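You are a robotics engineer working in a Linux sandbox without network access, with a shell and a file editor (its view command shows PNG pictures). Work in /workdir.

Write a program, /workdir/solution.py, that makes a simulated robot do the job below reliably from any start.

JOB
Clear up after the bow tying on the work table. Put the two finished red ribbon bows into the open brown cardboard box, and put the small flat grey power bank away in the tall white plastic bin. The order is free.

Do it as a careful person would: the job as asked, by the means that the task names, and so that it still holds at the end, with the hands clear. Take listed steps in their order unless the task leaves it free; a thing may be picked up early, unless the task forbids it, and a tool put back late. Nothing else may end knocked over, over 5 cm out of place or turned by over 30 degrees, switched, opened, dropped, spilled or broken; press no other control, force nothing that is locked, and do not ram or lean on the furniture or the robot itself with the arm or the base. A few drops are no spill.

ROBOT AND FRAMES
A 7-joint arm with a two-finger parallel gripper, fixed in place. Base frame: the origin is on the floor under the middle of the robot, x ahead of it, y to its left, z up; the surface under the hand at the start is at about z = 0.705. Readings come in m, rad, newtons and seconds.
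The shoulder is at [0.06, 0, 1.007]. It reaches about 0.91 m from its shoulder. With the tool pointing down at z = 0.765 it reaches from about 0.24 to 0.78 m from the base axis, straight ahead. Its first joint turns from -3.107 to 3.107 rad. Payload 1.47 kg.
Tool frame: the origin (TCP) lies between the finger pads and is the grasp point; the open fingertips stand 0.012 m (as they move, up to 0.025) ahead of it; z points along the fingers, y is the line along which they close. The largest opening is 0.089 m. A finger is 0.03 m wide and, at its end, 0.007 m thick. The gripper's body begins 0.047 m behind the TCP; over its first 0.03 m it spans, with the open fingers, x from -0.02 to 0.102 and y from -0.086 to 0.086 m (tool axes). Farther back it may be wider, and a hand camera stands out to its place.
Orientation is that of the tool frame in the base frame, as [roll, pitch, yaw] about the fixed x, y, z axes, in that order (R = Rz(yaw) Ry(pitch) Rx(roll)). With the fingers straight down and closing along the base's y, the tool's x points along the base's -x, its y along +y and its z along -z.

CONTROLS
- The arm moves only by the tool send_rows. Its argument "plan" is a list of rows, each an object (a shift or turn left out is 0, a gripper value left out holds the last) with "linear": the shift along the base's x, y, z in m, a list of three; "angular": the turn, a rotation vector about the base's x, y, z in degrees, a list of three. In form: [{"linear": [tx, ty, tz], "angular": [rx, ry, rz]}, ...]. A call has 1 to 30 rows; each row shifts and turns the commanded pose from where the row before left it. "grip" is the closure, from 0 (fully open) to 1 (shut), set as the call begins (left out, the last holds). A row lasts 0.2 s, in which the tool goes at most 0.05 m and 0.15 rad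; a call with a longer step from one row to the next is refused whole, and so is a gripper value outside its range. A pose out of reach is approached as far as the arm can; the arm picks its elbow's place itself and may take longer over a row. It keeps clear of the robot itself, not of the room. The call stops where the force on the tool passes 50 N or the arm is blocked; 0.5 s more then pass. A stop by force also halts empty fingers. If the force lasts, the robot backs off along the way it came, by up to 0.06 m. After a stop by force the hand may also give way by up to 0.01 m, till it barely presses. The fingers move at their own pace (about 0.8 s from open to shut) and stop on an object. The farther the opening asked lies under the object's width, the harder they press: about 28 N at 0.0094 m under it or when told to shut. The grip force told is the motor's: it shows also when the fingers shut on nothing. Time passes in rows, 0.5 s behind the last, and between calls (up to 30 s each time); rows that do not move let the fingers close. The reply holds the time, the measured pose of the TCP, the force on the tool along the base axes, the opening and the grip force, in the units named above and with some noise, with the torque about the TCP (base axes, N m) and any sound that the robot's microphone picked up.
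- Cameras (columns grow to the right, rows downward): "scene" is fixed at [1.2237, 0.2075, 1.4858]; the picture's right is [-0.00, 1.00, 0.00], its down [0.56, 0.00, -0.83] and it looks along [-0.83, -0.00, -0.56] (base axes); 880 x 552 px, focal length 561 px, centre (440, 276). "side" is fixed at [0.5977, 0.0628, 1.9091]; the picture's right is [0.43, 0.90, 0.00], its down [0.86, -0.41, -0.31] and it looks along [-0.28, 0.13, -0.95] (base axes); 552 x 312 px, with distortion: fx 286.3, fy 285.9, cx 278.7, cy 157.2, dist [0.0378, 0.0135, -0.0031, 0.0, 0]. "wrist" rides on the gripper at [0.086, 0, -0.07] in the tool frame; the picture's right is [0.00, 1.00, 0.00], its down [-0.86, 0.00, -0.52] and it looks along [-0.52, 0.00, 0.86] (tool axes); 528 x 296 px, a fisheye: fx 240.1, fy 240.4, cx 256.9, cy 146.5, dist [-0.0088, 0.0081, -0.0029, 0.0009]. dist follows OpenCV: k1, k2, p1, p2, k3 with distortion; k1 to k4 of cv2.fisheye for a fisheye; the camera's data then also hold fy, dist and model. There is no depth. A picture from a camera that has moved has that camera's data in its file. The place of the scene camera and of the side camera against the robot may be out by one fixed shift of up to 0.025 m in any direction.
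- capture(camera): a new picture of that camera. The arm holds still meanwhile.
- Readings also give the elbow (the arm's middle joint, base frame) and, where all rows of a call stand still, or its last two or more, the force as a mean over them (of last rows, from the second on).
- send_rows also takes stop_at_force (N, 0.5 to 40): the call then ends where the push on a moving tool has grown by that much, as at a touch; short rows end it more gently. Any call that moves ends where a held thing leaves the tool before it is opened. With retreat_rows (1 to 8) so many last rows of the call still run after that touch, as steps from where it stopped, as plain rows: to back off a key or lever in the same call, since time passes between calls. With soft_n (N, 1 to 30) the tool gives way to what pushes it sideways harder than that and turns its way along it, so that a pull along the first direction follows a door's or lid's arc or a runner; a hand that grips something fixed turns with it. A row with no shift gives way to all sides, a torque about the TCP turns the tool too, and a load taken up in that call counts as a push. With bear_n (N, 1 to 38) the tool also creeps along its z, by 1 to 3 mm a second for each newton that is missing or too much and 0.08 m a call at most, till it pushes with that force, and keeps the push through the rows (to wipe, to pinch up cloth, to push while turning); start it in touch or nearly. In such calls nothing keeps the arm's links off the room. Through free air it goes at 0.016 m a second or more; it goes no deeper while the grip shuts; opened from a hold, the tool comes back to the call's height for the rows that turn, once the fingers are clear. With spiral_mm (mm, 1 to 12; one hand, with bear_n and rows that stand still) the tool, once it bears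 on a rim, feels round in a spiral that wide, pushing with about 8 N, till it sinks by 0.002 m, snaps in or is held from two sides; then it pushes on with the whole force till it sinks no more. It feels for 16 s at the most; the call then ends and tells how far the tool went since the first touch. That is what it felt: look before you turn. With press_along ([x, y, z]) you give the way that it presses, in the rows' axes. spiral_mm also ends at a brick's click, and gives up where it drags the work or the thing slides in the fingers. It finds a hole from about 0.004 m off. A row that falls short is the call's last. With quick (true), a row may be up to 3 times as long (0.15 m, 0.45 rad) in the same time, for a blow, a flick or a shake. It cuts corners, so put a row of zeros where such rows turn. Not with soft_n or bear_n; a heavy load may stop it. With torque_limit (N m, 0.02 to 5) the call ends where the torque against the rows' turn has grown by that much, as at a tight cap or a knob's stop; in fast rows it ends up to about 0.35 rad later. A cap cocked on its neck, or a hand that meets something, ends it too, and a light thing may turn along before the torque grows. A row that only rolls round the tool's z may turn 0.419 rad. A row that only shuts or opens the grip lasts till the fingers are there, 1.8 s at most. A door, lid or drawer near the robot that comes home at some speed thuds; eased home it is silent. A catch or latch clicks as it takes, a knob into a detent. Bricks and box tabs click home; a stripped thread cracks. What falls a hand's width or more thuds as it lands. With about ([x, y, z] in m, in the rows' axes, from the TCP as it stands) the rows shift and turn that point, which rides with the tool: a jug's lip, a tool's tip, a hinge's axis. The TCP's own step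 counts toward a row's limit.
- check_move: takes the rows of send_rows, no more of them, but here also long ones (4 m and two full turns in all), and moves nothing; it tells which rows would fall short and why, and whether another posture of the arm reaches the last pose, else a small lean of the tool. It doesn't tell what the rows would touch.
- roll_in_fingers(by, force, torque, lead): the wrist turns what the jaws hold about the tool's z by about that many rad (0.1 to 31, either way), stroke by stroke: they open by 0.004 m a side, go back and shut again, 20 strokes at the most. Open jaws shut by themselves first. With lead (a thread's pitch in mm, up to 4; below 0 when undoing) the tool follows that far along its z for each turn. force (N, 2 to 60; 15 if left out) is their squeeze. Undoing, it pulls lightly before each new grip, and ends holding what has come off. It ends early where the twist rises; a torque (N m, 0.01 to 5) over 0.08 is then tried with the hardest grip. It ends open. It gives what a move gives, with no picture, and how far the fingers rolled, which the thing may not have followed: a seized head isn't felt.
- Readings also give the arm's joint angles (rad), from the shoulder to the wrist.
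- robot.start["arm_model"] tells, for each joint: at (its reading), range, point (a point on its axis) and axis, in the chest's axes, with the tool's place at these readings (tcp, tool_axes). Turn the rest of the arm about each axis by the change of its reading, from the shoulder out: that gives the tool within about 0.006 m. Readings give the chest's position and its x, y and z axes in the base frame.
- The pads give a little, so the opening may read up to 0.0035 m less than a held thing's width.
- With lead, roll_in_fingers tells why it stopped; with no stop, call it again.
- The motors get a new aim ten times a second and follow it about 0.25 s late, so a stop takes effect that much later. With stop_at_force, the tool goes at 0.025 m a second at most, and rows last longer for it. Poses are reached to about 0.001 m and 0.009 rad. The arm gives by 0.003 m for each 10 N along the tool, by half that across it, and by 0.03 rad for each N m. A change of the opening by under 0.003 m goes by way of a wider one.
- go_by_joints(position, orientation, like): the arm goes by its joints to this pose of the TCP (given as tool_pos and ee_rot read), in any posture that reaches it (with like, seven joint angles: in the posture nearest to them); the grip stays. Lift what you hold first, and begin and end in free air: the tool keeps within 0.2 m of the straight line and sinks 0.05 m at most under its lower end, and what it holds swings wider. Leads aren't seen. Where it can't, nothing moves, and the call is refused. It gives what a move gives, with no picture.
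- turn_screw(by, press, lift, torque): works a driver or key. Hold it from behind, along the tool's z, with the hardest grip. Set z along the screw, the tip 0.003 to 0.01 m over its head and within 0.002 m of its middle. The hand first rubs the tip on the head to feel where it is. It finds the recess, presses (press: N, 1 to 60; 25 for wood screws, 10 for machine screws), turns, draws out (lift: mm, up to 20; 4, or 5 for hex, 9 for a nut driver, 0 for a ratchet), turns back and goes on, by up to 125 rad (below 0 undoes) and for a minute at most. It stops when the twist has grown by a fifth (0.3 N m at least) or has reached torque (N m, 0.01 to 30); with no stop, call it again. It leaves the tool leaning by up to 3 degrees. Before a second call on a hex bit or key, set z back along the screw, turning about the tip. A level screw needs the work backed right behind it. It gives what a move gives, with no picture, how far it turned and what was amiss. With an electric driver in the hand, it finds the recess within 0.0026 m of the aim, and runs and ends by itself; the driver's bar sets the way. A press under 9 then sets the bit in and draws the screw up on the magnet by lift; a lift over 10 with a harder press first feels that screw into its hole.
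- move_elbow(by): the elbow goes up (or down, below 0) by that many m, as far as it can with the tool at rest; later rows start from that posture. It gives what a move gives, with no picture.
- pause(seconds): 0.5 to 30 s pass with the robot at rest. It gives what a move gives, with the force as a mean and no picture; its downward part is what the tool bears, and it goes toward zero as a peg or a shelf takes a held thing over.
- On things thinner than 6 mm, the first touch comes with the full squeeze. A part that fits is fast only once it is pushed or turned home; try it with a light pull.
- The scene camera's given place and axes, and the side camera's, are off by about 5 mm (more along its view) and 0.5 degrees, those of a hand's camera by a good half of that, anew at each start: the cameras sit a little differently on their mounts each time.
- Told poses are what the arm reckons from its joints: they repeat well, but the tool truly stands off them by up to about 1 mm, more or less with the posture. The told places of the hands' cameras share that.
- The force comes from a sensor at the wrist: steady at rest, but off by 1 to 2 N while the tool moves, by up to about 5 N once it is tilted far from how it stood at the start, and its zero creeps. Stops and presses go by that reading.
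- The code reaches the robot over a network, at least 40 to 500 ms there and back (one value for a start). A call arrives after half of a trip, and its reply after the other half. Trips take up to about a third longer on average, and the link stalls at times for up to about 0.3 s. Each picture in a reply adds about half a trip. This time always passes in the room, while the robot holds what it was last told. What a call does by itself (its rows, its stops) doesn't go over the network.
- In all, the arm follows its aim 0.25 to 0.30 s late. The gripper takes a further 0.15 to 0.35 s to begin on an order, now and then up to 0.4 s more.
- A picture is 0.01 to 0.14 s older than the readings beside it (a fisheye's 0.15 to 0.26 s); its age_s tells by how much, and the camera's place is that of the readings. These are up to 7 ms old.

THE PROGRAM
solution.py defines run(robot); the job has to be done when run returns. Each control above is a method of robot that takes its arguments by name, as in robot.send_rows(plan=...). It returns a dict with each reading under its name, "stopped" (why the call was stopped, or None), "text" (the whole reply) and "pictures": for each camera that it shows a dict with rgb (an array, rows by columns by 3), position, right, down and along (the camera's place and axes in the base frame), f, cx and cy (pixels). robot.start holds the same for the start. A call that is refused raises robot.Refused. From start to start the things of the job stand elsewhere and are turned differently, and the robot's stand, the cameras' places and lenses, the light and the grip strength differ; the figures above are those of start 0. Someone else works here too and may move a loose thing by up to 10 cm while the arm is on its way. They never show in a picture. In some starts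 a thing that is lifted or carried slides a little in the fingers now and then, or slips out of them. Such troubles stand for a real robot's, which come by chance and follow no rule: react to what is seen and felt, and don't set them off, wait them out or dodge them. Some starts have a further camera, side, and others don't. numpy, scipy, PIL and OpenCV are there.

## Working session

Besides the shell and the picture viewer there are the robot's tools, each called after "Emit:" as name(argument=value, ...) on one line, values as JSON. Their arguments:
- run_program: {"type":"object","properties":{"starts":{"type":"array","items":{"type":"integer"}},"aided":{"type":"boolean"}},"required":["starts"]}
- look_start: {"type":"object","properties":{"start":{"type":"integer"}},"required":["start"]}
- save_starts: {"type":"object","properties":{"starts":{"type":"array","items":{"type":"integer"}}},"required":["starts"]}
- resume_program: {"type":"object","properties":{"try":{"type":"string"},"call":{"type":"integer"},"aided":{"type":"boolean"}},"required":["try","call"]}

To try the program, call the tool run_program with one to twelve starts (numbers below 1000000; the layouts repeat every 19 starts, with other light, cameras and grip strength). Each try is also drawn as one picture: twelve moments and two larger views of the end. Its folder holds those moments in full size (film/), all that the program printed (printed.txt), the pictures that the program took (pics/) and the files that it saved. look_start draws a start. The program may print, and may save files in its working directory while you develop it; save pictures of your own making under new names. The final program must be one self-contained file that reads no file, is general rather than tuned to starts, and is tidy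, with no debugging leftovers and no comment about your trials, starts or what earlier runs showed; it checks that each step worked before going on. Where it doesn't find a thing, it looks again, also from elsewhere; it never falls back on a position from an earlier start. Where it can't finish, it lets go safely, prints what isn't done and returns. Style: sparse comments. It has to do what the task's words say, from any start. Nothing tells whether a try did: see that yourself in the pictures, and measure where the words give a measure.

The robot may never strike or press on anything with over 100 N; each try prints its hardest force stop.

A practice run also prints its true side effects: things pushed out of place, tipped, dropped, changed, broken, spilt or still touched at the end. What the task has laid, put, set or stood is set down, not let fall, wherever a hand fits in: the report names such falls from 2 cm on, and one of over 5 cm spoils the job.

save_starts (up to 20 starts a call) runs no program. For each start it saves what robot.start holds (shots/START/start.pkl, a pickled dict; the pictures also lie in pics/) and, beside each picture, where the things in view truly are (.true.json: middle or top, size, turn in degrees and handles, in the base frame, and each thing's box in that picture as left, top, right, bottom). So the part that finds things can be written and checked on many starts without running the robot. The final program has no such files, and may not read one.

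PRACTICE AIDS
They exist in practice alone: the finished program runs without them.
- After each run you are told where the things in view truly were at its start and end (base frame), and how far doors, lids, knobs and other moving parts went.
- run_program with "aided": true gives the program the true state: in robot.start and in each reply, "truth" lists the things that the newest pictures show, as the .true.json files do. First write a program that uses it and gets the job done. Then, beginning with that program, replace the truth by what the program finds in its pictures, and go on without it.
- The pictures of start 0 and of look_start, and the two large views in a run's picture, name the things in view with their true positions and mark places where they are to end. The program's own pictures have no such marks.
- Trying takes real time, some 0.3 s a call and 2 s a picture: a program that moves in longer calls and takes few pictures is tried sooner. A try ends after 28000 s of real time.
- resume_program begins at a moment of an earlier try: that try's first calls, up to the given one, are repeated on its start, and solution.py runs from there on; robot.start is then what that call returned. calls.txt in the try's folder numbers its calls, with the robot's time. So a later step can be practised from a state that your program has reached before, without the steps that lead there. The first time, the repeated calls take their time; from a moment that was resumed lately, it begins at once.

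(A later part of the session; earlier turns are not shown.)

View /workdir/tmp/a.png

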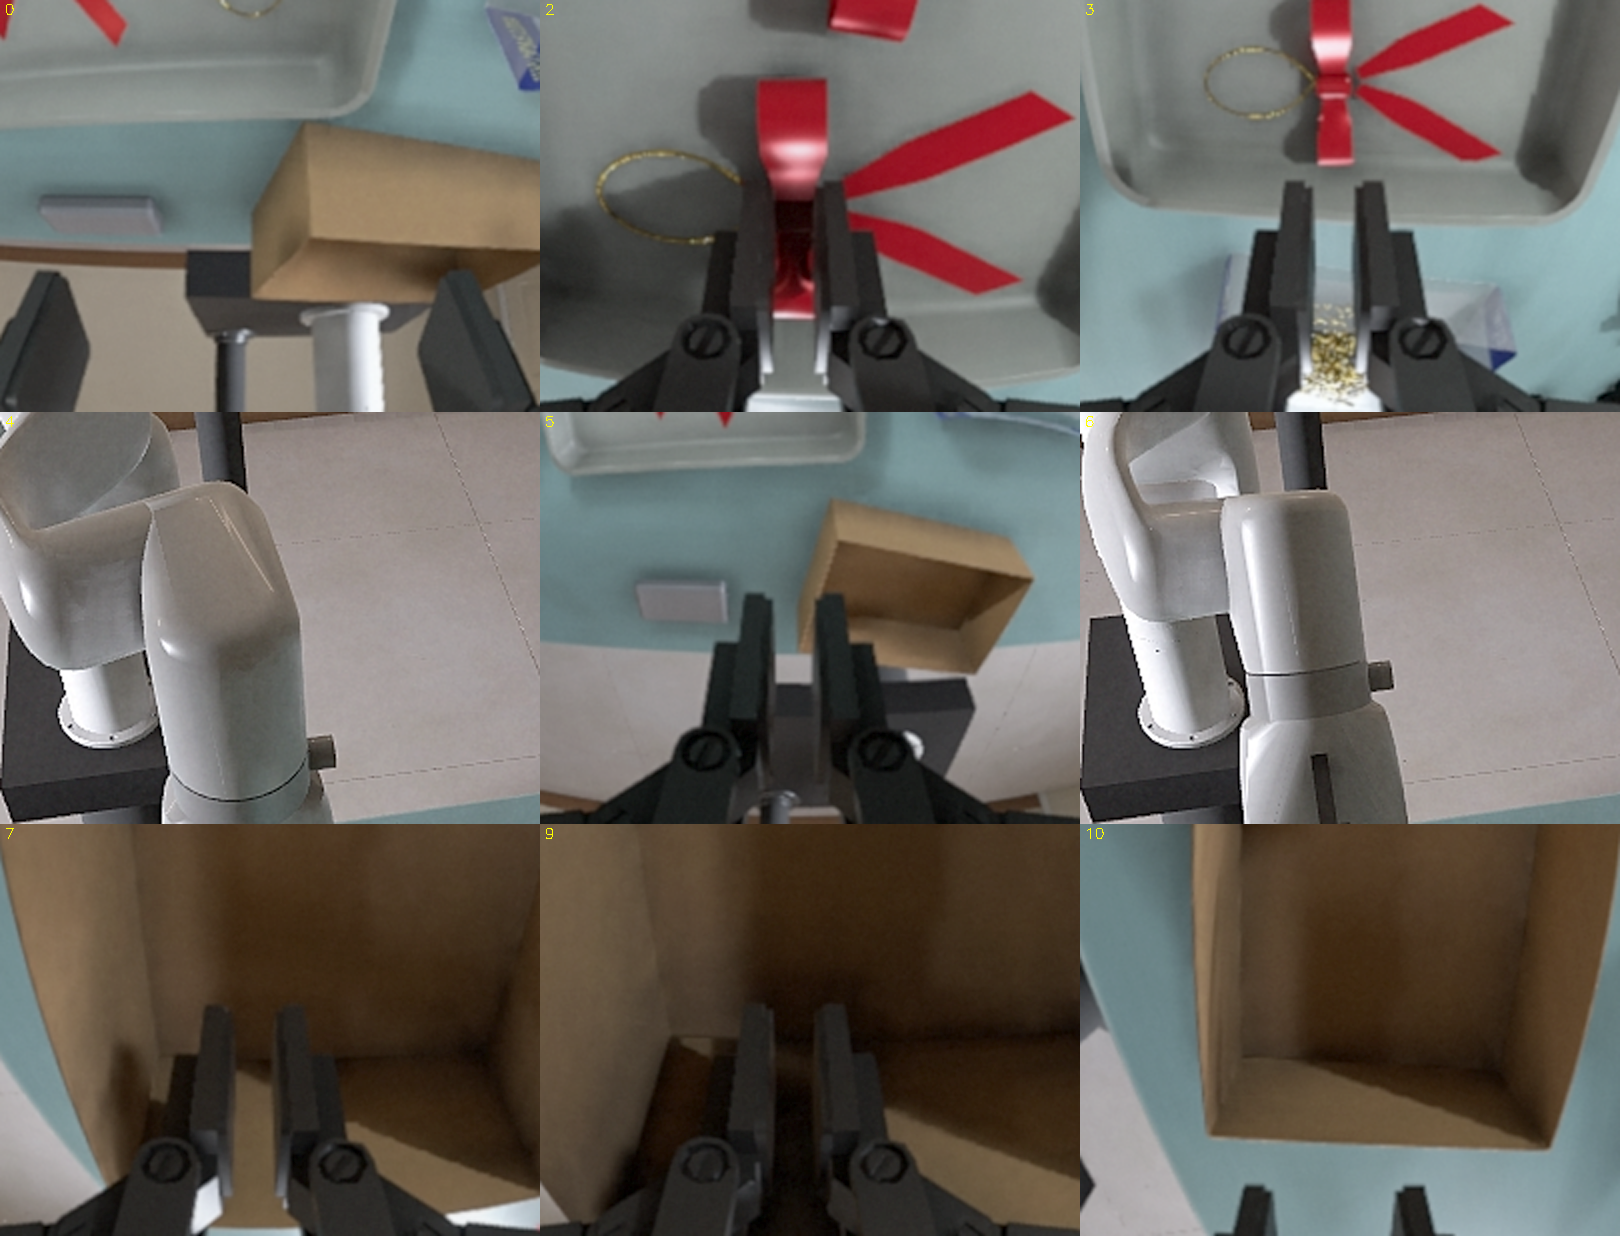

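```bash
cd /workdir && ls && cat build.sh && wc -l src/*.py && cat src/p1.py src/p2.py
```

```text
build.sh
pics
runs
shots
solution.py
src
start0
tmp
#!/bin/sh
cd /workdir; cat src/p1.py src/p2.py src/p3.py src/p4.py src/p5.py $1 > solution.py && python -c "import solution"
  184 src/p1.py
  402 src/p2.py
  136 src/p3.py
  177 src/p4.py
  287 src/p5.py
 1186 total
"""Puts the two ribbon bows into the cardboard box and the power bank into the tall bin.

The hand only fits into the bin when it holds the power bank by its thickness, so the bank is
first stood on end, taken again from above, and then lowered until it rests in the bin.

A tool pose is (x, y, z, heading, pitch): the heading is the direction of the tool's x axis,
and the pitch swings the fingers from straight down toward it. Angles are in degrees.
"""
import itertools
from collections import namedtuple

import cv2
import numpy as np
from scipy import ndimage
from scipy.spatial.transform import Rotation

TABLE = 0.705
FLOOR = TABLE + 0.004  # inside the tray, the box or the bin
CLUTTER = 0.05  # height assumed for whatever is not bare table
IMPOSSIBLE = 100.0  # a plan that costs this much is not carried out
UP = np.array([0.0, 0.0, 1.0])

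SHOULDER = np.array([0.06, 0.0, 1.007])
UPPER_ARM, FOREARM, FOREARM_SKEW = 0.2977, 0.3511, np.radians(12.75)
WRIST_BACK, WRIST_OFFSET = 0.247, 0.076
FULL_OPENING = 0.0887

BANK_LENGTH, BANK_WIDTH, BANK_THICKNESS = 0.112, 0.056, 0.020
BOW_COUNT, BOW_AREA = 2, 0.005
LOOK_DOWN = 31.0  # the pitch at which the wrist camera looks straight down

# (azimuth, radius, height) of the tool; the later ones are for looking again
VIEWPOINTS = [(5, 0.38, 1.20), (58, 0.50, 1.18), (-35, 0.42, 1.20), (30, 0.58, 1.15),
              (85, 0.42, 1.20), (35, 0.30, 1.20)]


class Retry(Exception):
    """A step did not work out; look again and start it anew."""


def unit(v):
    return v / (np.linalg.norm(v, axis=-1, keepdims=True) + 1e-12)


def wrap(angle, period=360.0):
    return (angle + period / 2) % period - period / 2


def spin(angle):
    a = np.radians(angle)
    c, s, o = np.cos(a), np.sin(a), np.zeros_like(a)
    return np.stack([np.stack([c, -s, o], -1), np.stack([s, c, o], -1),
                     np.stack([o, o, o + 1], -1)], -2)


def carry(points, origin, rotation):
    return origin[..., None, :] + points @ np.swapaxes(rotation, -1, -2)


def combinations(*values):
    return np.stack(np.meshgrid(*values, indexing="ij"), -1).reshape(-1, len(values)).astype(float)


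def polar(point):
    d = np.asarray(point)[..., :2] - SHOULDER[:2]
    return np.degrees(np.arctan2(d[..., 1], d[..., 0])), np.linalg.norm(d, axis=-1)


def from_polar(azimuth, radius):
    a = np.radians(azimuth)
    return SHOULDER[:2] + np.stack([radius * np.cos(a), radius * np.sin(a)], -1)


# ---------------------------------------------------------------- the arm's geometry

def tool_axes(pose):
    h, p = np.radians(pose[..., 3]), np.radians(pose[..., 4])
    x = np.stack([np.cos(h) * np.cos(p), np.sin(h) * np.cos(p), np.sin(p)], -1)
    z = np.stack([np.cos(h) * np.sin(p), np.sin(h) * np.sin(p), -np.cos(p)], -1)
    return np.stack([x, np.cross(z, x), z], -1)


def raised(pose, by):
    return pose + np.array([0, 0, by, 0, 0])


def unwound(pose):
    """The same pose, with the heading that lies within the last joint's range."""
    pose = np.array(pose, float)
    azimuth = polar(pose)[0]
    pose[..., 3] = azimuth + wrap(pose[..., 3] - azimuth)
    return pose


def fingertip(opening):
    return np.sqrt(0.055 ** 2 - (opening / 2 - 0.0088) ** 2) - 0.030


def knuckle(opening):
    return 0.0512 + 0.39 * opening


def hand_balls(opening):
    """Spheres (x, y, z, radius) in the tool frame: the fingers, and the rest of the hand."""
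    side, tip = opening / 2, fingertip(opening)
    fingers, body = [], []
    for s in (-1, 1):
        for x in (-0.011, 0.011):
            fingers += [(x, s * (side + 0.004), tip - 0.005, 0.005),
                        (x, s * (side + 0.008), -0.010, 0.008)]
        body += [(0, s * (knuckle(opening) - 0.007), -0.052 - 0.15 * opening, 0.008),
                 (0, s * (side + 0.018), -0.036, 0.012),
                 (0, s * 0.026, -0.070, 0.026), (0, s * 0.018, -0.110, 0.033),
                 (0, s * 0.010, -0.145, 0.037), (0, s * 0.042, -0.170, 0.012),
                 (-0.048, s * 0.011, -0.091, 0.009), (-0.048, s * 0.011, -0.124, 0.009)]
    body += [(0.090, 0, -0.089, 0.019), (0.060, 0, -0.118, 0.008)]
    body += [(0, 0, z, 0.039) for z in (-0.180, -0.205, -0.230, -0.255)]
    return np.array(fingers), np.array(body)


Posture = namedtuple("Posture", "balls radii stretch bend roll")


def posture(pose):
    """The elbow-up posture: spheres round wrist and forearm, and how strained it is."""
    axes = tool_axes(pose)
    ahead = axes[..., 2]
    back = pose[..., :3] - WRIST_BACK * ahead
    wrist = back - WRIST_OFFSET * unit((back - SHOULDER) * [1, 1, 0])
    for _ in range(8):
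        d = wrist - SHOULDER
        out, stretch = unit(d * [1, 1, 0]), np.linalg.norm(d, axis=-1)
        cosine = (FOREARM ** 2 + stretch ** 2 - UPPER_ARM ** 2) / (2 * FOREARM * stretch)
        slope = np.arcsin(d[..., 2] / stretch) - np.arccos(np.clip(cosine, -1, 1)) - FOREARM_SKEW
        fore = out * np.cos(slope)[..., None] + UP * np.sin(slope)[..., None]
        along = np.sum(fore * ahead, -1)
        offset = unit(fore - along[..., None] * ahead)
        wrist = 0.3 * wrist + 0.7 * (back - WRIST_OFFSET * offset)
    across = np.cross(offset, ahead)
    balls = [wrist + 0.04 * across, wrist - 0.04 * across, wrist + 0.04 * offset]
    balls += [wrist - k * fore for k in (0, 0.06, 0.12, 0.19, 0.27)]
    radii = np.array([0.04, 0.04, 0.04, 0.04, 0.042, 0.045, 0.05, 0.06])
    plain = polar(pose)[0] - pose[..., 3]
    roll = -np.degrees(np.arctan2(np.sum(offset * axes[..., 1], -1),
                                  np.sum(offset * axes[..., 0], -1)))
    return Posture(np.stack(balls, -2), radii, np.linalg.norm(wrist - SHOULDER, axis=-1),
                   np.degrees(np.arccos(np.clip(along, -1, 1))), plain + wrap(roll - plain))


def excess(value, limit, scale):
    return (np.maximum(value - limit, 0) / scale) ** 2


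def strain(pose):
    """0 for an easy pose, about 1 near a limit of the arm, and large beyond it."""
    p = posture(pose)
    return (excess(p.stretch, 0.625, 0.015) + IMPOSSIBLE * (p.stretch > 0.646)
            + excess(-p.stretch, -0.26, 0.04) + excess(-p.bend, -30, 25)
            + excess(np.abs(p.roll), 135, 15) + excess(np.abs(pose[..., 3] - polar(pose)[0]), 125, 15))


def between(a, b, t):
    """Poses from a to b, going round the arm's base rather than across it."""
    t = np.asarray(t)[:, None]
    poses = a + (b - a) * t
    ends = np.array([polar(a), polar(b)])
    poses[:, :2] = from_polar(*(ends[0] + (ends[1] - ends[0]) * t).T)
    return poses


def travel_lengths(poses):
    """Distance covered along the poses, a turn counting as the shift that takes as long."""
    d = np.diff(poses, axis=0)
    steps = np.maximum(np.linalg.norm(d[:, :3], axis=1), np.linalg.norm(d[:, 3:], axis=1) / 170)
    return np.r_[0, np.cumsum(steps)]


def densify(waypoints, step=0.01):
    poses = [waypoints[0][None]]
    for a, b in zip(waypoints, waypoints[1:]):
        length = travel_lengths(between(a, b, np.linspace(0, 1, 9)))[-1]
        poses.append(between(a, b, np.linspace(0, 1, int(length / step) + 2)[1:]))
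    return np.concatenate(poses)


# ---------------------------------------------------------------- seeing

def soft(x, scale):
    return 0.5 + 0.5 * np.tanh(x / scale)


# Colours are (log brightness, log red/green, log blue/green), the last two less the table's.
def teal(c):
    return soft(0.11 - c[..., 1], 0.04) * soft(0.16 - np.abs(c[..., 2]), 0.04)


def grey(c):
    return soft(0.125 - np.abs(c[..., 1] - 0.255), 0.04) * soft(0.14 - np.abs(c[..., 2]), 0.04)


def brown(c):
    return soft(c[..., 1] - 0.38, 0.06) * soft(-0.24 - c[..., 2], 0.08)


def red(c):
    return soft(c[..., 1] + 1.2 * np.minimum(c[..., 2], 0) - 0.5, 0.1)


def brown_edge(inner, outer):
    return np.maximum(brown(inner) * (1 - brown(outer)), 0.8 * teal(outer) * (1 - teal(inner)))


def grey_edge(inner, outer):
    contrast = np.sum(((inner - outer) * np.float32([0.35, 1, 1])) ** 2, axis=-1)
    return grey(inner) * (1 - red(outer)) * contrast / (contrast + 0.08 ** 2)


def bin_edge(inner, outer):
    contrast = np.linalg.norm((inner - outer) * np.float32([0.5, 1, 1]), axis=-1)
    return grey(inner) * contrast / (contrast + 0.05)


def dark_edge(inner, outer):
    return np.tanh(np.maximum(outer[..., 0] - inner[..., 0], 0))


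def log_colours(rgb):
    log = np.log(cv2.GaussianBlur(rgb.astype(np.float32), (0, 0), 0.9) + 5)
    return np.dstack([log.mean(2), log[..., 0] - log[..., 1], log[..., 2] - log[..., 1]])


def table_tint(rgb):
    c = log_colours(rgb).reshape(-1, 3)
    c = c[c[:, 0] > np.median(c[:, 0])]
    c = c[c[:, 1] < np.percentile(c[:, 1], 5) + 0.07]
    return np.median(c, 0) * np.float32([0, 1, 1])


class View:
    """A picture of the wrist camera, with the hand and what it holds masked out."""

    def __init__(self, camera, tint, hidden):
        self.camera, self.tint, self.hidden = camera, tint, hidden
        self.position = np.asarray(camera["position"], float)
        self.axes = np.array([camera["right"], camera["down"], camera["along"]], float).T
        colours = log_colours(camera["rgb"]) - tint
        rows, columns = np.indices(colours.shape[:2])
        blind = np.hypot(columns - camera["cx"], rows - camera["cy"]) > 1.08 * camera["f"]
        blind = blind.astype(np.uint8)
        for points in hidden:
            cv2.fillConvexPoly(blind, cv2.convexHull(self.project(points).astype(np.int32)), 1)
        blind = cv2.dilate(blind, np.ones((9, 9), np.uint8))
        self.data = np.dstack([colours, 1 - blind]).astype(np.float32)

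    def without(self, thing):
        """The same picture, with what a thing covers masked out too."""
        a, b = thing.shape.corners[:, None], thing.shape.corners[None]
        points = np.concatenate([(a + (b - a) * t).reshape(-1, 3) for t in (0, 0.25, 0.5)])
        points = carry(points, thing.centre, spin(thing.yaw))
        points = points[(points - self.position) @ self.axes[:, 2] > 0]
        return View(self.camera, self.tint, [*self.hidden, points]) if len(points) else self

    def project(self, points):
        camera, k = self.camera, self.camera["dist"]
        p = ((points - self.position) @ self.axes).astype(np.float32)
        r = np.hypot(p[..., 0], p[..., 1]) + 1e-9
        t = np.minimum(np.arctan2(r, p[..., 2]), 1.5)
        t2 = t * t
        scale = t * (1 + t2 * (k[0] + t2 * (k[1] + t2 * (k[2] + t2 * k[3])))) / r
        return np.stack([camera["cx"] - 0.5 + camera["f"] * scale * p[..., 0],
                         camera["cy"] - 0.5 + camera["fy"] * scale * p[..., 1]], -1)

    def sample(self, points):
        """Colours at a two-dimensional array of points, and whether each is in view."""
        values = cv2.remap(self.data, self.project(points).astype(np.float32), None,
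                           cv2.INTER_LINEAR)
        return values[..., :3], values[..., 3] > 0.99


def hand_outlines(opening):
    """Point sets in the tool frame whose hulls cover the hand as its camera sees it."""
    side, tip = opening / 2, fingertip(opening)
    parts = [[(side, tip), (side + 0.007, tip), (side + 0.014, tip - 0.02),
              (side + 0.016, -0.035), (side - 0.001, -0.035)],
             [(side - 0.003, -0.024), (side + 0.02, -0.022), (knuckle(opening), -0.055),
              (knuckle(opening), -0.075), (0.010, -0.06)]]
    hulls = [np.array([(x, s * y, z) for x in (-0.016, 0.016) for y, z in part])
             for s in (-1, 1) for part in parts]
    return hulls + [combinations([0.02], np.linspace(-0.05, 0.05, 5), [-0.047, -0.09])]


def plane(centre, half_x, half_y, step, yaw=0.0):
    xs, ys = (np.arange(-round(h / step), round(h / step) + 1) * step for h in (half_x, half_y))
    points = combinations(xs, ys, [0]) @ spin(yaw).T + centre
    return points.reshape(len(xs), len(ys), 3)


def colour_map(views, colour, points, unseen=0.0):
    total, count = 0.0, 0
    for view in views:
        values, seen = view.sample(points)
        total, count = total + colour(values) * seen, count + seen
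    return np.where(count > 0, total / np.maximum(count, 1), unseen).astype(np.float32)


class Shape:
    """An upright, possibly tapered block, with sample points along its edges."""

    def __init__(self, top, foot, height, colour=grey, edge=grey_edge, corner=0.0, fillet=0.0,
                 lip=0.0, hollow=False):
        self.top, self.foot, self.height = np.array(top) / 2, np.array(foot) / 2, height
        self.colour, self.edge = colour, edge
        self.corner, self.lip, self.hollow = corner, lip, hollow
        self.corners = np.concatenate([combinations([-x, x], [-y, y], [z]) for (x, y), z in
                                       ((self.top, height / 2), (self.foot, -height / 2))])
        self.inside = combinations(np.linspace(-0.7, 0.7, 5) * self.top[0],
                                   np.linspace(-0.5, 0.5, 3) * self.top[1], [height / 2])
        edges = []
        for quarter in range(4):
            out, along, _ = spin(90.0 * quarter).round().T
            i, j = quarter % 2, 1 - quarter % 2
            wall = unit(out - UP * (self.top[i] - self.foot[i]) / height)
            rings = [(self.top, 1, bool(lip)), (self.foot, -1, False)]
            if lip:
                rings.append((self.top - lip, 1, True))
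            for half, sign, always in rings:
                middle = out * (half[i] - fillet) + sign * UP * (height / 2 - fillet)
                reach = along * (half[j] - corner)
                edges.append((middle - reach, middle + reach, wall, sign * UP, fillet, always))
            foot, top = (np.r_[(out + along)[:2] * (half - corner), z] for half, z in
                         ((self.foot, fillet - height / 2), (self.top - lip, height / 2 - fillet)))
            edges.append((foot, top, wall, along, corner, False))
        samples = []
        for a, b, face, other, radius, always in edges:
            length = np.linalg.norm(b - a)
            count = int(np.clip(length / max(self.top.max(), height / 2) * 5, 2, 10))
            samples += [(a + (b - a) * (k + 0.5) / count, unit(b - a), face, other, radius,
                         always, length / count) for k in range(count)]
        (self.points, self.tangents, self.faces, self.other_faces, self.radii, self.always,
         self.lengths) = map(np.array, zip(*samples))


BOX = Shape((0.22, 0.15), (0.22, 0.15), 0.08, brown, brown_edge, hollow=True)
BIN = Shape((0.299, 0.185), (0.259, 0.142), 0.27, grey, bin_edge, corner=0.025, lip=0.0095,
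            hollow=True)
FLAT, ON_EDGE, ON_END = (
    Shape(size[:2], size[:2], size[2], corner=0.005, fillet=0.004)
    for size in ((BANK_LENGTH, BANK_WIDTH, BANK_THICKNESS),
                 (BANK_LENGTH, BANK_THICKNESS, BANK_WIDTH),
                 (BANK_WIDTH, BANK_THICKNESS, BANK_LENGTH)))
FINGER = Shape((0.03, 0.007), (0.03, 0.007), 0.04, lambda c: np.ones(c.shape[:-1]), dark_edge)

Thing = namedtuple("Thing", "shape centre yaw score")


def match(views, shape, centres, rotations, probe, pixels=1.5, power=1.0):
    """How well the shape's outline fits the views, for each of many poses (0 to 1).

    Colours are compared a probe's length inside and outside of the outline. A low power makes
    a gap in the outline count more.
    """
    edge_sum = edge_seen = edge_all = fill_sum = fill_seen = 0.0
    for view in views:
        eye = np.einsum("ni,nij->nj", view.position - centres, rotations)
        ray = eye[:, None] - shape.points
        distance = np.linalg.norm(ray, axis=-1, keepdims=True)
        outline = ((np.sum(ray * shape.faces, -1) > 0) ^ (np.sum(ray * shape.other_faces, -1) > 0))
        normal = np.cross(shape.tangents, ray / distance)
        weight = (outline | shape.always) * shape.lengths * np.linalg.norm(normal, axis=-1)
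        outward = np.where(shape.always[:, None], shape.faces, shape.faces + shape.other_faces)
        normal = unit(normal * np.sign(np.sum(normal * outward, -1, keepdims=True)))
        points = shape.points + normal * shape.radii[:, None]
        reach = normal * np.maximum(probe, pixels * distance / view.camera["f"])
        inner, inner_seen = view.sample(carry(points - reach, centres, rotations))
        outer, outer_seen = view.sample(carry(points + reach, centres, rotations))
        seen = weight * (inner_seen & outer_seen)
        edge_sum += np.sum(seen * shape.edge(inner, outer) ** power, 1)
        edge_seen, edge_all = edge_seen + seen.sum(1), np.maximum(edge_all, weight.sum(1))
        values, seen = view.sample(carry(shape.inside, centres, rotations))
        fill_sum, fill_seen = fill_sum + np.sum(shape.colour(values) * seen, 1), fill_seen + seen.sum(1)
    fill = (fill_sum + 0.5) / (fill_seen + 0.5)
    in_view = np.minimum(edge_seen / (0.6 * edge_all + 1e-9), 1)
    return fill * in_view * (edge_sum / (edge_seen + 1e-9)) ** (1 / power)


def climb(score, start, scales, probes):
    """Pattern search for the best score, with ever finer probes and steps."""
    best = np.array(start, float)
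    offsets = combinations(*[[0, -1, 1]] * len(best))
    for probe in probes:
        step = 0.6 * probe * np.array(scales)
        for _ in range(8):
            trials = best + offsets * step
            scores = score(trials, probe)
            index = np.argmax(scores - 2e-3 * np.abs(offsets).sum(1))
            best = trials[index]
            if index == 0:
                break
    return best


def mount_error(shots):
    """How far off the camera sees the open fingers, in the tool frame: its mounting error."""
    def score(errors, probe):
        total = 0.0
        for (view, position, axes), side in itertools.product(shots, (-1, 1)):
            centres = carry(errors + [0, side * (FULL_OPENING / 2 + 0.0035), -0.009], position, axes)
            total += match([view], FINGER, centres, np.tile(axes, (len(errors), 1, 1)), probe, 1.0)
        return total

    return np.clip(climb(score, np.zeros(3), np.ones(3), (0.006, 0.003, 0.0015, 0.0006)), -0.012, 0.012)


def refine(views, thing, coarsest=0.006):
    shape, z = thing.shape, thing.centre[2]

    def score(p, probe):
        return match(views, shape, np.c_[p[:, :2], np.full(len(p), z)], spin(p[:, 2]), probe)

    probes = [p for p in (0.012, 0.006, 0.003, 0.0015, 0.0008) if p <= coarsest]
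    best = climb(score, [*thing.centre[:2], thing.yaw], [1, 1, np.degrees(1 / shape.top[0])], probes)
    centre = np.r_[best[:2], z]
    value = match(views, shape, centre[None], spin(best[2:]), 0.003, pixels=2.8, power=0.3)
    return Thing(shape, centre, best[2], float(value[0]))


def best_of(things):
    return max(things, key=lambda thing: thing.score, default=None)


def polish(views, thing):
    """Refines from several nearby starts, since an edge and its neighbour are easily confused."""
    thing = refine(views, thing, 0.012)
    offsets = combinations([-0.007, 0, 0.007], [-0.007, 0, 0.007], [0]) @ spin(thing.yaw).T
    return best_of(refine(views, thing._replace(centre=thing.centre + d), 0.003) for d in offsets)


def search(views, shape, middle, half, allowed, support=TABLE):
    """The best fitting places of a shape within a square, best first."""
    step = min(0.018, shape.top[1] * 0.45 + 0.002)
    centres = plane(np.r_[middle[:2], support + shape.height / 2], half, half, step)
    likely = colour_map(views, shape.colour, centres + UP * shape.height / 2, unseen=0.6) > 0.4
    seen = sum(view.sample(centres)[1] for view in views) > 0
    centres = centres[likely & seen & allowed(centres)]
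    turns = np.arange(0, 180, min(15, np.degrees(1.3 * step / shape.top[0])))
    if len(centres) == 0:
        return []
    scores = np.array([match(views, shape, centres, spin(np.full(len(centres), yaw)), 0.75 * step)
                       for yaw in turns])
    best, yaws, found = scores.max(0), turns[scores.argmax(0)], []
    while len(found) < 8 and best.max() > 0.1:
        k = best.argmax()
        found.append(refine(views, Thing(shape, centres[k], yaws[k], 0.0), 0.75 * step))
        best[np.linalg.norm(centres - centres[k], axis=1) < 1.9 * step] = 0
    return sorted(found, key=lambda thing: -thing.score)


def shift(a, b):
    """How far a thing has moved between two sightings, at its ends."""
    arm = 0.04 if a.shape is None else a.shape.top[0]
    return np.linalg.norm(a.centre - b.centre) + arm * abs(np.radians(wrap(a.yaw - b.yaw, 180)))


def local(thing, points):
    return (points - thing.centre) @ spin(thing.yaw)


def covers(thing, points, margin=0.0):
    return np.all(np.abs(local(thing, points)[..., :2]) < thing.shape.top + margin, axis=-1)


def bow_pattern(yaw, step):
    """Weights for a bow whose loops lie along yaw and whose tails lie to the left of that."""
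    u, v, _ = np.moveaxis(plane(np.zeros(3), 0.058, 0.058, step) @ spin(yaw), -1, 0)
    r, u = np.hypot(u, v), np.abs(u)
    loops = soft(0.038 - u, 0.004) * np.exp(-(v / 0.006) ** 2)
    beside = (u > 0.019) * (u < 0.052) * np.exp(-((np.abs(v) - 0.016) / 0.004) ** 2)
    beyond = np.exp(-((u - 0.050) / 0.004) ** 2) * (np.abs(v) < 0.016)
    tails = (r > 0.012) * (r < 0.055) * (v > u)
    parts = ((loops, 1.0), (beside, -0.7), (beyond, -0.3), (tails, 0.6))
    return sum(weight * part / part.sum() for part, weight in parts).astype(np.float32)


def bows_near(views, middle, half, step, height=FLOOR + 0.009):
    """Bows within a square, best first; a bow's centre is its knot."""
    points = plane(np.r_[middle[:2], height], half + 0.06, half + 0.06, step)
    redness = colour_map(views, red, points)
    turns = np.arange(0, 360, 4.0)
    scores = np.array([cv2.filter2D(redness, -1, bow_pattern(yaw, step),
                                    borderType=cv2.BORDER_CONSTANT) for yaw in turns])
    best, yaws, found = scores.max(0), turns[scores.argmax(0)], []
    best[np.abs(points[..., :2] - middle[:2]).max(-1) > half] = 0
    while best.max() > 0.7:
        k = np.unravel_index(best.argmax(), best.shape)
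        found.append(Thing(None, points[k], yaws[k], float(best[k])))
        best[np.linalg.norm(points - points[k], axis=-1) < 0.065] = 0
    return found


class Ground:
    """The table as seen from above: where it is, and how far each spot is from any clutter."""

    STEP = 0.004

    def __init__(self, views):
        self.views = views
        self.points = plane(np.r_[SHOULDER[0] + 0.45, SHOULDER[1], TABLE], 0.55, 1.0, self.STEP)
        bare = np.max([colour_map([view], teal, self.points) for view in views], 0) > 0.5
        self.bare = ndimage.binary_opening(ndimage.binary_closing(bare), iterations=2)
        self.table = np.zeros(bare.shape, np.uint8)
        labels, _ = ndimage.label(self.bare)
        sizes = np.bincount(labels.ravel())
        cells = np.argwhere(self.bare & (sizes[labels] > 300))[:, ::-1].astype(np.int32)
        if len(cells):
            cv2.fillConvexPoly(self.table, cv2.convexHull(cells), 1)
        self.inland = ndimage.distance_transform_edt(self.table) * self.STEP
        self.room = ndimage.distance_transform_edt(self.bare) * self.STEP

    def at(self, layer, points):
        index = np.round((points[..., :2] - self.points[0, 0, :2]) / self.STEP).astype(int)
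        index = np.clip(index, 0, np.array(layer.shape) - 1)
        return layer[index[..., 0], index[..., 1]]

    def on_table(self, points):
        return (self.at(self.inland, points) > 0.015) & (polar(points)[1] < 0.92)

    def leave_out(self, thing):
        bare = self.bare | covers(thing, self.points, 0.02)
        self.room = ndimage.distance_transform_edt(bare) * self.STEP

    def bows(self, box):
        """The bows that lie outside the box."""
        points = self.points + UP * 0.013
        mask = ndimage.binary_closing(colour_map(self.views, red, points) > 0.4, iterations=2)
        labels, count = ndimage.label(mask, np.ones((3, 3)))
        found = []
        for label in range(1, count + 1):
            blob = points[labels == label]
            middle = (blob.min(0) + blob.max(0)) / 2
            # the bundle of loose ribbon is far larger than two bows
            if 0.25 < len(blob) * self.STEP ** 2 / BOW_AREA < 4 and self.on_table(middle):
                found += bows_near(self.views, middle, np.ptp(blob, axis=0).max() / 2, 0.002)
        bows = []
        for bow in sorted(found, key=lambda b: -b.score):
            if all(np.linalg.norm(bow.centre - other.centre) > 0.06 for other in bows):
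                bows.append(bow)
        return [bow for bow in bows if not (box and covers(box, bow.centre))]


def red_in_box(views, box):
    """Ribbon on each half of the box's floor, in bows."""
    points = plane(np.r_[box.centre[:2], FLOOR + 0.012], *(BOX.top - 0.002), 0.002, box.yaw)
    redness = np.max([colour_map([view], red, points) for view in views], 0) > 0.4
    return np.array([half.sum() for half in np.array_split(redness, 2)]) * 0.002 ** 2 / BOW_AREA


class BinFloor:
    """What lies in the bin, mapped in the bin's own frame."""

    STEP, HALF = 0.002, np.array([0.124, 0.066])

    def __init__(self, view, bin_):
        points = plane(np.r_[bin_.centre[:2], FLOOR], *self.HALF, self.STEP, bin_.yaw)
        light = view.sample(points)[0][..., 0]
        self.light = light - np.median(light)
        bulky = ndimage.binary_opening(self.light < -0.6, iterations=4)
        thin = ndimage.grey_closing(light, 9) - light > 0.18
        footprint = np.round(np.array([BANK_WIDTH, BANK_THICKNESS]) / self.STEP).astype(int) - 1
        self.toll = 0.0
        for mask, margin, weight in ((bulky, 0.012, 60), (thin, 0.006, 5)):
            free = ndimage.distance_transform_edt(~mask) * self.STEP if mask.any() else mask + 1.0
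            nearest = ndimage.minimum_filter(free, footprint)
            self.toll = self.toll + weight * excess(-nearest, -margin, margin)

    def toll_at(self, spots):
        """The cost of standing the bank on these spots."""
        return self.toll[tuple(np.round((spots + self.HALF) / self.STEP).astype(int).T)]

    def change(self, other):
        """The area that looks different in the other map, whichever way round that was made."""
        areas = []
        for light in (other.light, other.light[::-1, ::-1]):
            low, high = ndimage.minimum_filter(light, 7), ndimage.maximum_filter(light, 7)
            differs = (self.light > high + 0.12) | (self.light < low - 0.12)
            areas.append(differs.sum() * self.STEP ** 2)
        return min(areas)
```

```bash
cd /workdir && cat src/p3.py src/p4.py
```

```text
# ---------------------------------------------------------------- moving

class Arm:
    """The robot, and the pose and opening last asked of it."""

    def __init__(self, robot):
        self.robot, self.reply = robot, robot.start
        self.opening = FULL_OPENING
        self.load = None
        self.sync()

    def measured(self):
        axes = Rotation.from_euler("xyz", self.reply["ee_rot"]).as_matrix()
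        return np.array(self.reply["tool_pos"], float), axes

    def sync(self):
        position, self.axes = self.measured()
        joints = np.degrees(self.reply["joint angles"])
        near = joints[0] + joints[2] - joints[6]
        heading = near + wrap(np.degrees(np.arctan2(self.axes[0, 1], -self.axes[1, 1])) - near)
        self.pose = np.r_[position, heading, np.degrees(np.arcsin(self.axes[2, 0]))]

    def send(self, poses, **options):
        """One row to each pose. False if the arm did not get to the last."""
        for first in range(0, len(poses), 30):
            rows = []
            for pose in poses[first:first + 30]:
                axes = tool_axes(pose)
                turn = Rotation.from_matrix(axes @ self.axes.T).as_rotvec(degrees=True)
                rows.append({"linear": (pose[:3] - self.pose[:3]).tolist(), "angular": turn.tolist()})
                self.pose, self.axes = pose, axes
            self.reply = self.robot.send_rows(plan=rows, **options)
            position, axes = self.measured()
            astray = (np.linalg.norm(position - self.pose[:3]) > 0.012
                      or Rotation.from_matrix(axes @ self.axes.T).magnitude() > 0.07)
            if self.reply["stopped"] or astray or any(k.startswith("out of reach") for k in self.reply):
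                self.sync()
                return False
        return True

    def follow(self, waypoints, step=0.04, **options):
        poses = densify([self.pose, *waypoints], 0.002)
        covered = travel_lengths(poses)
        count = int(np.ceil(covered[-1] / step + 1e-6))
        steps = np.ones(count) if step < 0.012 else np.r_[0.3, 0.7, np.ones(count - 1), 0.6, 0.25, 0]
        marks = np.cumsum(steps) / steps.sum() * covered[-1]
        return self.send(np.stack([np.interp(marks, covered, c) for c in poses.T], -1), **options)

    def move(self, *waypoints, **options):
        held = self.holding()
        arrived = self.follow(waypoints, **options)
        if held and not self.holding():
            raise Retry("it slipped out of the fingers")
        if not arrived:
            raise Retry(self.reply["stopped"] or "a pose was out of reach")

    def touch_down(self, pose, lead):
        """Lowers the load from above the pose until it is felt to rest."""
        if self.follow([raised(pose, lead)], step=0.005, stop_at_force=5):
            self.follow([raised(pose, -0.012)], step=0.0015, stop_at_force=2.5)
        if not self.holding():
            raise Retry("it slipped out of the fingers")
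        return bool(self.reply["stopped"])

    def grip(self, opening):
        self.opening = opening
        self.reply = self.robot.send_rows(plan=[{}], grip=float(1 - opening / FULL_OPENING))

    def holding(self):
        return self.load is not None and self.reply["width"] > self.opening + 0.0008


def distance_to(thing, points):
    """Distance from points to a block, or to the walls of a hollow one."""
    shape, p = thing.shape, local(thing, points)
    level = np.clip(p[..., 2:] / shape.height + 0.5, 0, 1)
    q = np.abs(p[..., :2]) - (shape.foot + (shape.top - shape.lip - shape.foot) * level) + shape.corner
    side = np.linalg.norm(np.maximum(q, 0), axis=-1) + np.minimum(q.max(-1), 0) - shape.corner
    if shape.hollow:
        side = np.maximum(-side, side - shape.lip)
    above = p[..., 2] - shape.height / 2
    return np.hypot(np.maximum(side, 0), np.maximum(above, 0)) + np.minimum(np.maximum(side, above), 0)


def gaps(poses, opening, load, things, ground=None):
    """How far the arm and its load are from each thing, from the clutter and from the table."""
    fingers, body = hand_balls(opening)
    tips = fingers if load is None else np.concatenate([fingers, load.balls])
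    balls, arm = np.concatenate([tips, body]), posture(poses)
    points = np.concatenate([carry(balls[:, :3], poses[..., :3], tool_axes(poses)), arm.balls], -2)
    radii = np.r_[balls[:, 3], arm.radii]
    height = points[..., 2] - TABLE
    distances = [distance_to(thing, points) - radii for thing in things if thing]
    distances.append((height - radii)[..., len(tips):])
    if ground:
        distances.append(np.maximum(ground.at(ground.room, points), height - CLUTTER) - radii)
    return np.array([d.min(-1) for d in distances])


def discomfort(poses, lifts, wanted, *situation):
    """A cost for lacking the wanted clearance, or ease, at poses and straight above them."""
    costs = []
    for lift in lifts:
        room = gaps(raised(poses, lift), *situation)
        costs.append(np.sum(8 * excess(-room, -wanted, wanted) + IMPOSSIBLE * (room < 0.004), 0)
                     + strain(raised(poses, lift)))
    return np.max(costs, 0)


def at_height(pose, z):
    """The pose raised to z, drawn in toward the base as far as the arm's reach demands."""
    azimuth, radius = polar(pose)
    options = np.tile(pose, (12, 1))
    options[:, :2] = from_polar(azimuth, radius - 0.02 * np.arange(12))
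    options[:, 2] = max(z, pose[2])
    return options[np.argmax(posture(options).stretch < 0.63)]


def route(start, goal, clearance):
    """The cheapest clear way: direct, or up, across and down."""
    ways = [[goal]]
    for z in np.arange(min(start[2], goal[2]) + 0.03, 1.24, 0.035):
        up, down = at_height(start, z), at_height(goal, z)
        ways += [[up, down, goal], [up, goal], [down, goal]]
    least = np.minimum(clearance(np.array([start, goal])).min(1), 0.012)[:, None] - 0.003
    costs = []
    for way in ways:
        poses = densify([start, *way])
        room = clearance(poses)
        toll = 1 + excess(-room, -0.04, 0.01).sum(0) + 3 * strain(poses)
        costs.append(np.sum(toll[1:] * np.diff(travel_lengths(poses))) + 1e3 * np.any(room < least))
    if min(costs) > 1e3:
        raise Retry("there is no clear way")
    return ways[np.argmin(costs)]


# ---------------------------------------------------------------- planning

# turn and along are relative to the thing's long axis and centre; height is that of the tool
Grip = namedtuple("Grip", "turn pitch along height opening")
Load = namedtuple("Load", "balls corners centre")

HELD_BOW = Load(np.array([[0, 0, 0.03, 0.06]]),
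                combinations([-0.043, 0.043], [-0.008, 0.008], [0.01, 0.03]), None)
BOW_OPENINGS = (0.022, 0.018, 0.014, 0.0105)

# (pitch when the lying bank is taken, swing that stands it on end or 0 for only carrying it)
SWINGS = [(45, -90), (35, -90), (25, -90), (-35, 90), (-25, 90), (0, 0), (12, 0), (-12, 0), (25, 0)]
# for the standing bank: from the deepest grip to the one that reaches farthest
TOP_GRIPS = [Grip(turn, *grip, 0.05)
             for grip in ((12, -0.003, 0.808), (18, -0.008, 0.814), (22, -0.014, 0.820))
             for turn in (0, 180)]


def grip_pose(thing, grip):
    heading = thing.yaw + grip.turn
    place = thing.centre[:2] + grip.along * spin(heading)[:2, 0]
    return unwound(np.r_[place, grip.height, heading, grip.pitch])


def held_bank(bank, pose):
    """The bank in the frame of the tool that grips it at this pose."""
    axes = tool_axes(pose)
    centre, rotation = (bank.centre - pose[:3]) @ axes, axes.T @ spin(bank.yaw)
    half = np.r_[bank.shape.top, bank.shape.height / 2] - 0.01
    balls = carry(combinations(*(np.linspace(-h, h, int(h / 0.011) + 1) for h in half)),
                  centre, rotation)
    return Load(np.c_[balls, np.full(len(balls), 0.012)],
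                carry(bank.shape.corners, centre, rotation), centre)


def poses_placing(point, places, headings, pitches):
    """Tool poses that bring a point of the tool frame to the places."""
    poses = np.c_[places, headings, pitches]
    poses[:, :3] -= tool_axes(poses) @ point
    return unwound(poses)


def plan_bow_grip(bow, support, things):
    grips = [Grip(turn, 0, 0, support + 0.029, 0.04) for turn in (0, 180)]
    poses = np.array([grip_pose(bow, grip) for grip in grips])
    costs = discomfort(poses, (0, 0.07), 0.02, 0.04, None, things)
    costs += np.abs(poses[:, 3] - polar(poses)[0]) / 180
    if costs.min() > IMPOSSIBLE:
        raise Retry("a bow lies where the hand can't get at it")
    return grips[costs.argmin()]


def plan_bow_release(box, end, tails, heading):
    """The pose for laying a bow in one end of the box, with more room on its tails' side."""
    headings = box.yaw + np.array([0, 180])
    places = box.centre + 0.052 * end * spin(box.yaw)[:, 0] - 0.009 * tails * spin(headings)[:, :, 1]
    poses = unwound(np.c_[places[:, :2], np.full(2, FLOOR + 0.033), headings, np.zeros(2)])
    return poses[np.argmin(strain(poses) + np.abs(poses[:, 3] - heading) / 180)]


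def lying_grip(shape, turn, pitch, swing):
    """A grip across the lying bank, toward the end that the swing brings to the top."""
    width, tilt = 2 * shape.top[1], np.radians(abs(pitch))
    tips = TABLE + max(0.001, shape.height - 0.04)
    height = tips + fingertip(width) * np.cos(tilt) + 0.015 * np.sin(tilt)
    return Grip(turn, pitch, 0.025 * np.sign(swing), height, width + 0.024)


def ease_of_taking(spots, yaws, grips, things):
    """The cost of the best of these grips, for the bank at each spot and yaw."""
    costs = []
    for grip in grips:
        places = spots + grip.along * spin(yaws + grip.turn)[:, :, 0]
        poses = np.c_[places[:, :2], 0 * yaws + grip.height, yaws + grip.turn, 0 * yaws + grip.pitch]
        costs.append(discomfort(unwound(poses), (0, 0.09), 0.05, grip.opening, None, things))
    return np.min(costs, 0)


def free_spots(bank, ground):
    spots = plane(np.r_[bank.centre[:2], 0], 0.39, 0.39, 0.03).reshape(-1, 3)
    free = np.minimum(ground.at(ground.room, spots), ground.at(ground.inland, spots) - 0.04)
    costs = 4 * excess(-free, -0.07, 0.03) + 5 * np.linalg.norm(spots[:, :2] - bank.centre[:2], axis=1)
    chosen = [k for k in np.argsort(costs)[:90] if free[k] > 0.03]
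    if not chosen:
        raise Retry("there is no free spot on the table")
    return spots[chosen], costs[chosen]


def plan_stand_up(bank, things, ground):
    """A grip on the lying bank, the pose for setting it down, and how it will then be.

    It is stood on end if there is room for that, or else laid where there will be.
    """
    spots, spot_costs = free_spots(bank, ground)
    index, headings = combinations(range(len(spots)), np.arange(-180, 180, 15)).T
    spots, spot_costs = spots[index.astype(int)], spot_costs[index.astype(int)]
    standing_yaws = headings + (90 if bank.shape is FLAT else 0)
    stood = ease_of_taking(spots, standing_yaws, TOP_GRIPS[:2], things)
    laid = 6 + ease_of_taking(spots, headings, [lying_grip(bank.shape, turn, *SWINGS[1])
                                                for turn in (0, 180)], things)
    least, plan = IMPOSSIBLE, None
    for (pitch, swing), turn in itertools.product(SWINGS, (0, 180)):
        shape, yaws, later = (ON_END, standing_yaws, stood) if swing else (bank.shape, headings, laid)
        grip = lying_grip(bank.shape, turn, pitch, swing)
        pose = grip_pose(bank, grip)
        costs = (spot_costs + later + ((pitch + swing / 2) / 20) ** 2
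                 + discomfort(pose, (0, 0.04, 0.08), 0.03, grip.opening, None, things, ground))
        if costs.min() >= least:
            continue
        load, places = held_bank(bank, pose), spots + UP * (TABLE + shape.height / 2)
        poses = poses_placing(load.centre, places, headings, 0 * headings + pitch + swing)
        costs += np.abs(poses[:, 3] - pose[3]) / 180
        costs += discomfort(poses, (0, 0.08), 0.04, grip.opening, load, things, ground)
        k = costs.argmin()
        if costs[k] < least:
            least, plan = costs[k], (grip, poses[k], Thing(shape, places[k], yaws[k], 1.0))
    if plan is None:
        raise Retry("there is no room to take the power bank")
    return plan


def plan_landing(bin_, floor, load, pitch):
    """The pose at which the bank stands in the bin, its cost, and how far short it ends."""
    options = combinations(np.arange(-0.09, 0.091, 0.005), np.arange(-0.008, 0.009, 0.004),
                           [0, 180], [-5, 0, 5, 10], [0, 0.015, 0.04])
    _, _, turn, lean, short = options.T
    feet = bin_.centre + options[:, :2] @ spin(bin_.yaw)[:, :2].T
    feet[:, 2] = FLOOR + short + BANK_WIDTH / 2 * np.abs(np.sin(np.radians(lean)))
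    foot = load.centre - BANK_LENGTH / 2 * tool_axes(np.array([0, 0, 0, 0, pitch]))[2]
    poses = poses_placing(foot, feet, bin_.yaw + turn, pitch + lean)
    costs = (floor.toll_at(options[:, :2]) + (lean / 7) ** 2 + 800 * short
             + discomfort(poses, (0, 0.05), 0.018, 0.03, load, [bin_]))
    k = costs.argmin()
    return poses[k], costs[k], short[k]


def plan_top_grip(bank, things, bin_, floor):
    """The grip on the standing bank with which it is best set down in the bin."""
    options = []
    for grip in TOP_GRIPS:
        pose = grip_pose(bank, grip)
        landing, cost, _ = plan_landing(bin_, floor, held_bank(bank, pose), grip.pitch)
        cost += discomfort(pose, (0, 0.1), 0.04, grip.opening, None, things)
        options.append((cost + 150 * (grip.height - 0.808) + abs(pose[3] - landing[3]) / 180, grip))
    cost, grip = min(options)
    if cost > IMPOSSIBLE:
        raise Retry("the power bank can't be taken and set down in the bin")
    return grip


def plan_descent(bin_, landing, load):
    """The clearest way from above the bin's rim to just above the landing, level by level."""
    ahead = spin(landing[3])[:, 0]
    shifts, leans = np.arange(-18, 9) * 0.01, np.arange(-4, 9) * 5.0
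    lifts = np.arange(0.05, BIN.height + 0.05, 0.02)
    lift, along, lean = combinations(lifts, shifts, leans).T
    poses = landing + np.c_[along[:, None] * ahead[:2], lift, 0 * lean, lean]
    poses = poses.reshape(len(lifts), len(shifts), len(leans), 5)
    costs = discomfort(poses, (0,), 0.03, 0.03, load, [bin_])
    costs[0] += 1e4 * (np.abs(shifts)[:, None] + np.abs(leans) > 0)
    # the way begins where the camera sees the rim well
    costs[-1] += (((poses[-1, ..., :3] - bin_.centre) @ ahead + 0.045) / 0.03) ** 2
    costs[-1] += ((poses[-1, ..., 4] - LOOK_DOWN) / 10) ** 2
    effort = 0.1 * np.abs(combinations([-1, 0, 1], [-1, 0, 1])).sum(1).reshape(3, 3)
    for k in range(1, len(lifts)):
        costs[k] += ndimage.grey_erosion(costs[k - 1], structure=-effort, mode="constant", cval=1e9)
    i, j = np.unravel_index(costs[-1].argmin(), costs[-1].shape)
    way = [poses[-1, i, j]]
    for k in range(len(lifts) - 2, -1, -1):
        window = np.pad(costs[k], 1, constant_values=1e9)[i:i + 3, j:j + 3] + effort
        i, j = np.array([i, j]) + np.unravel_index(window.argmin(), (3, 3)) - 1
        way.append(poses[k, i, j])
    if discomfort(np.array(way), (0,), 0.01, 0.03, load, [bin_]).max() > IMPOSSIBLE:
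        raise Retry("the hand doesn't fit into the bin")
    return way
```

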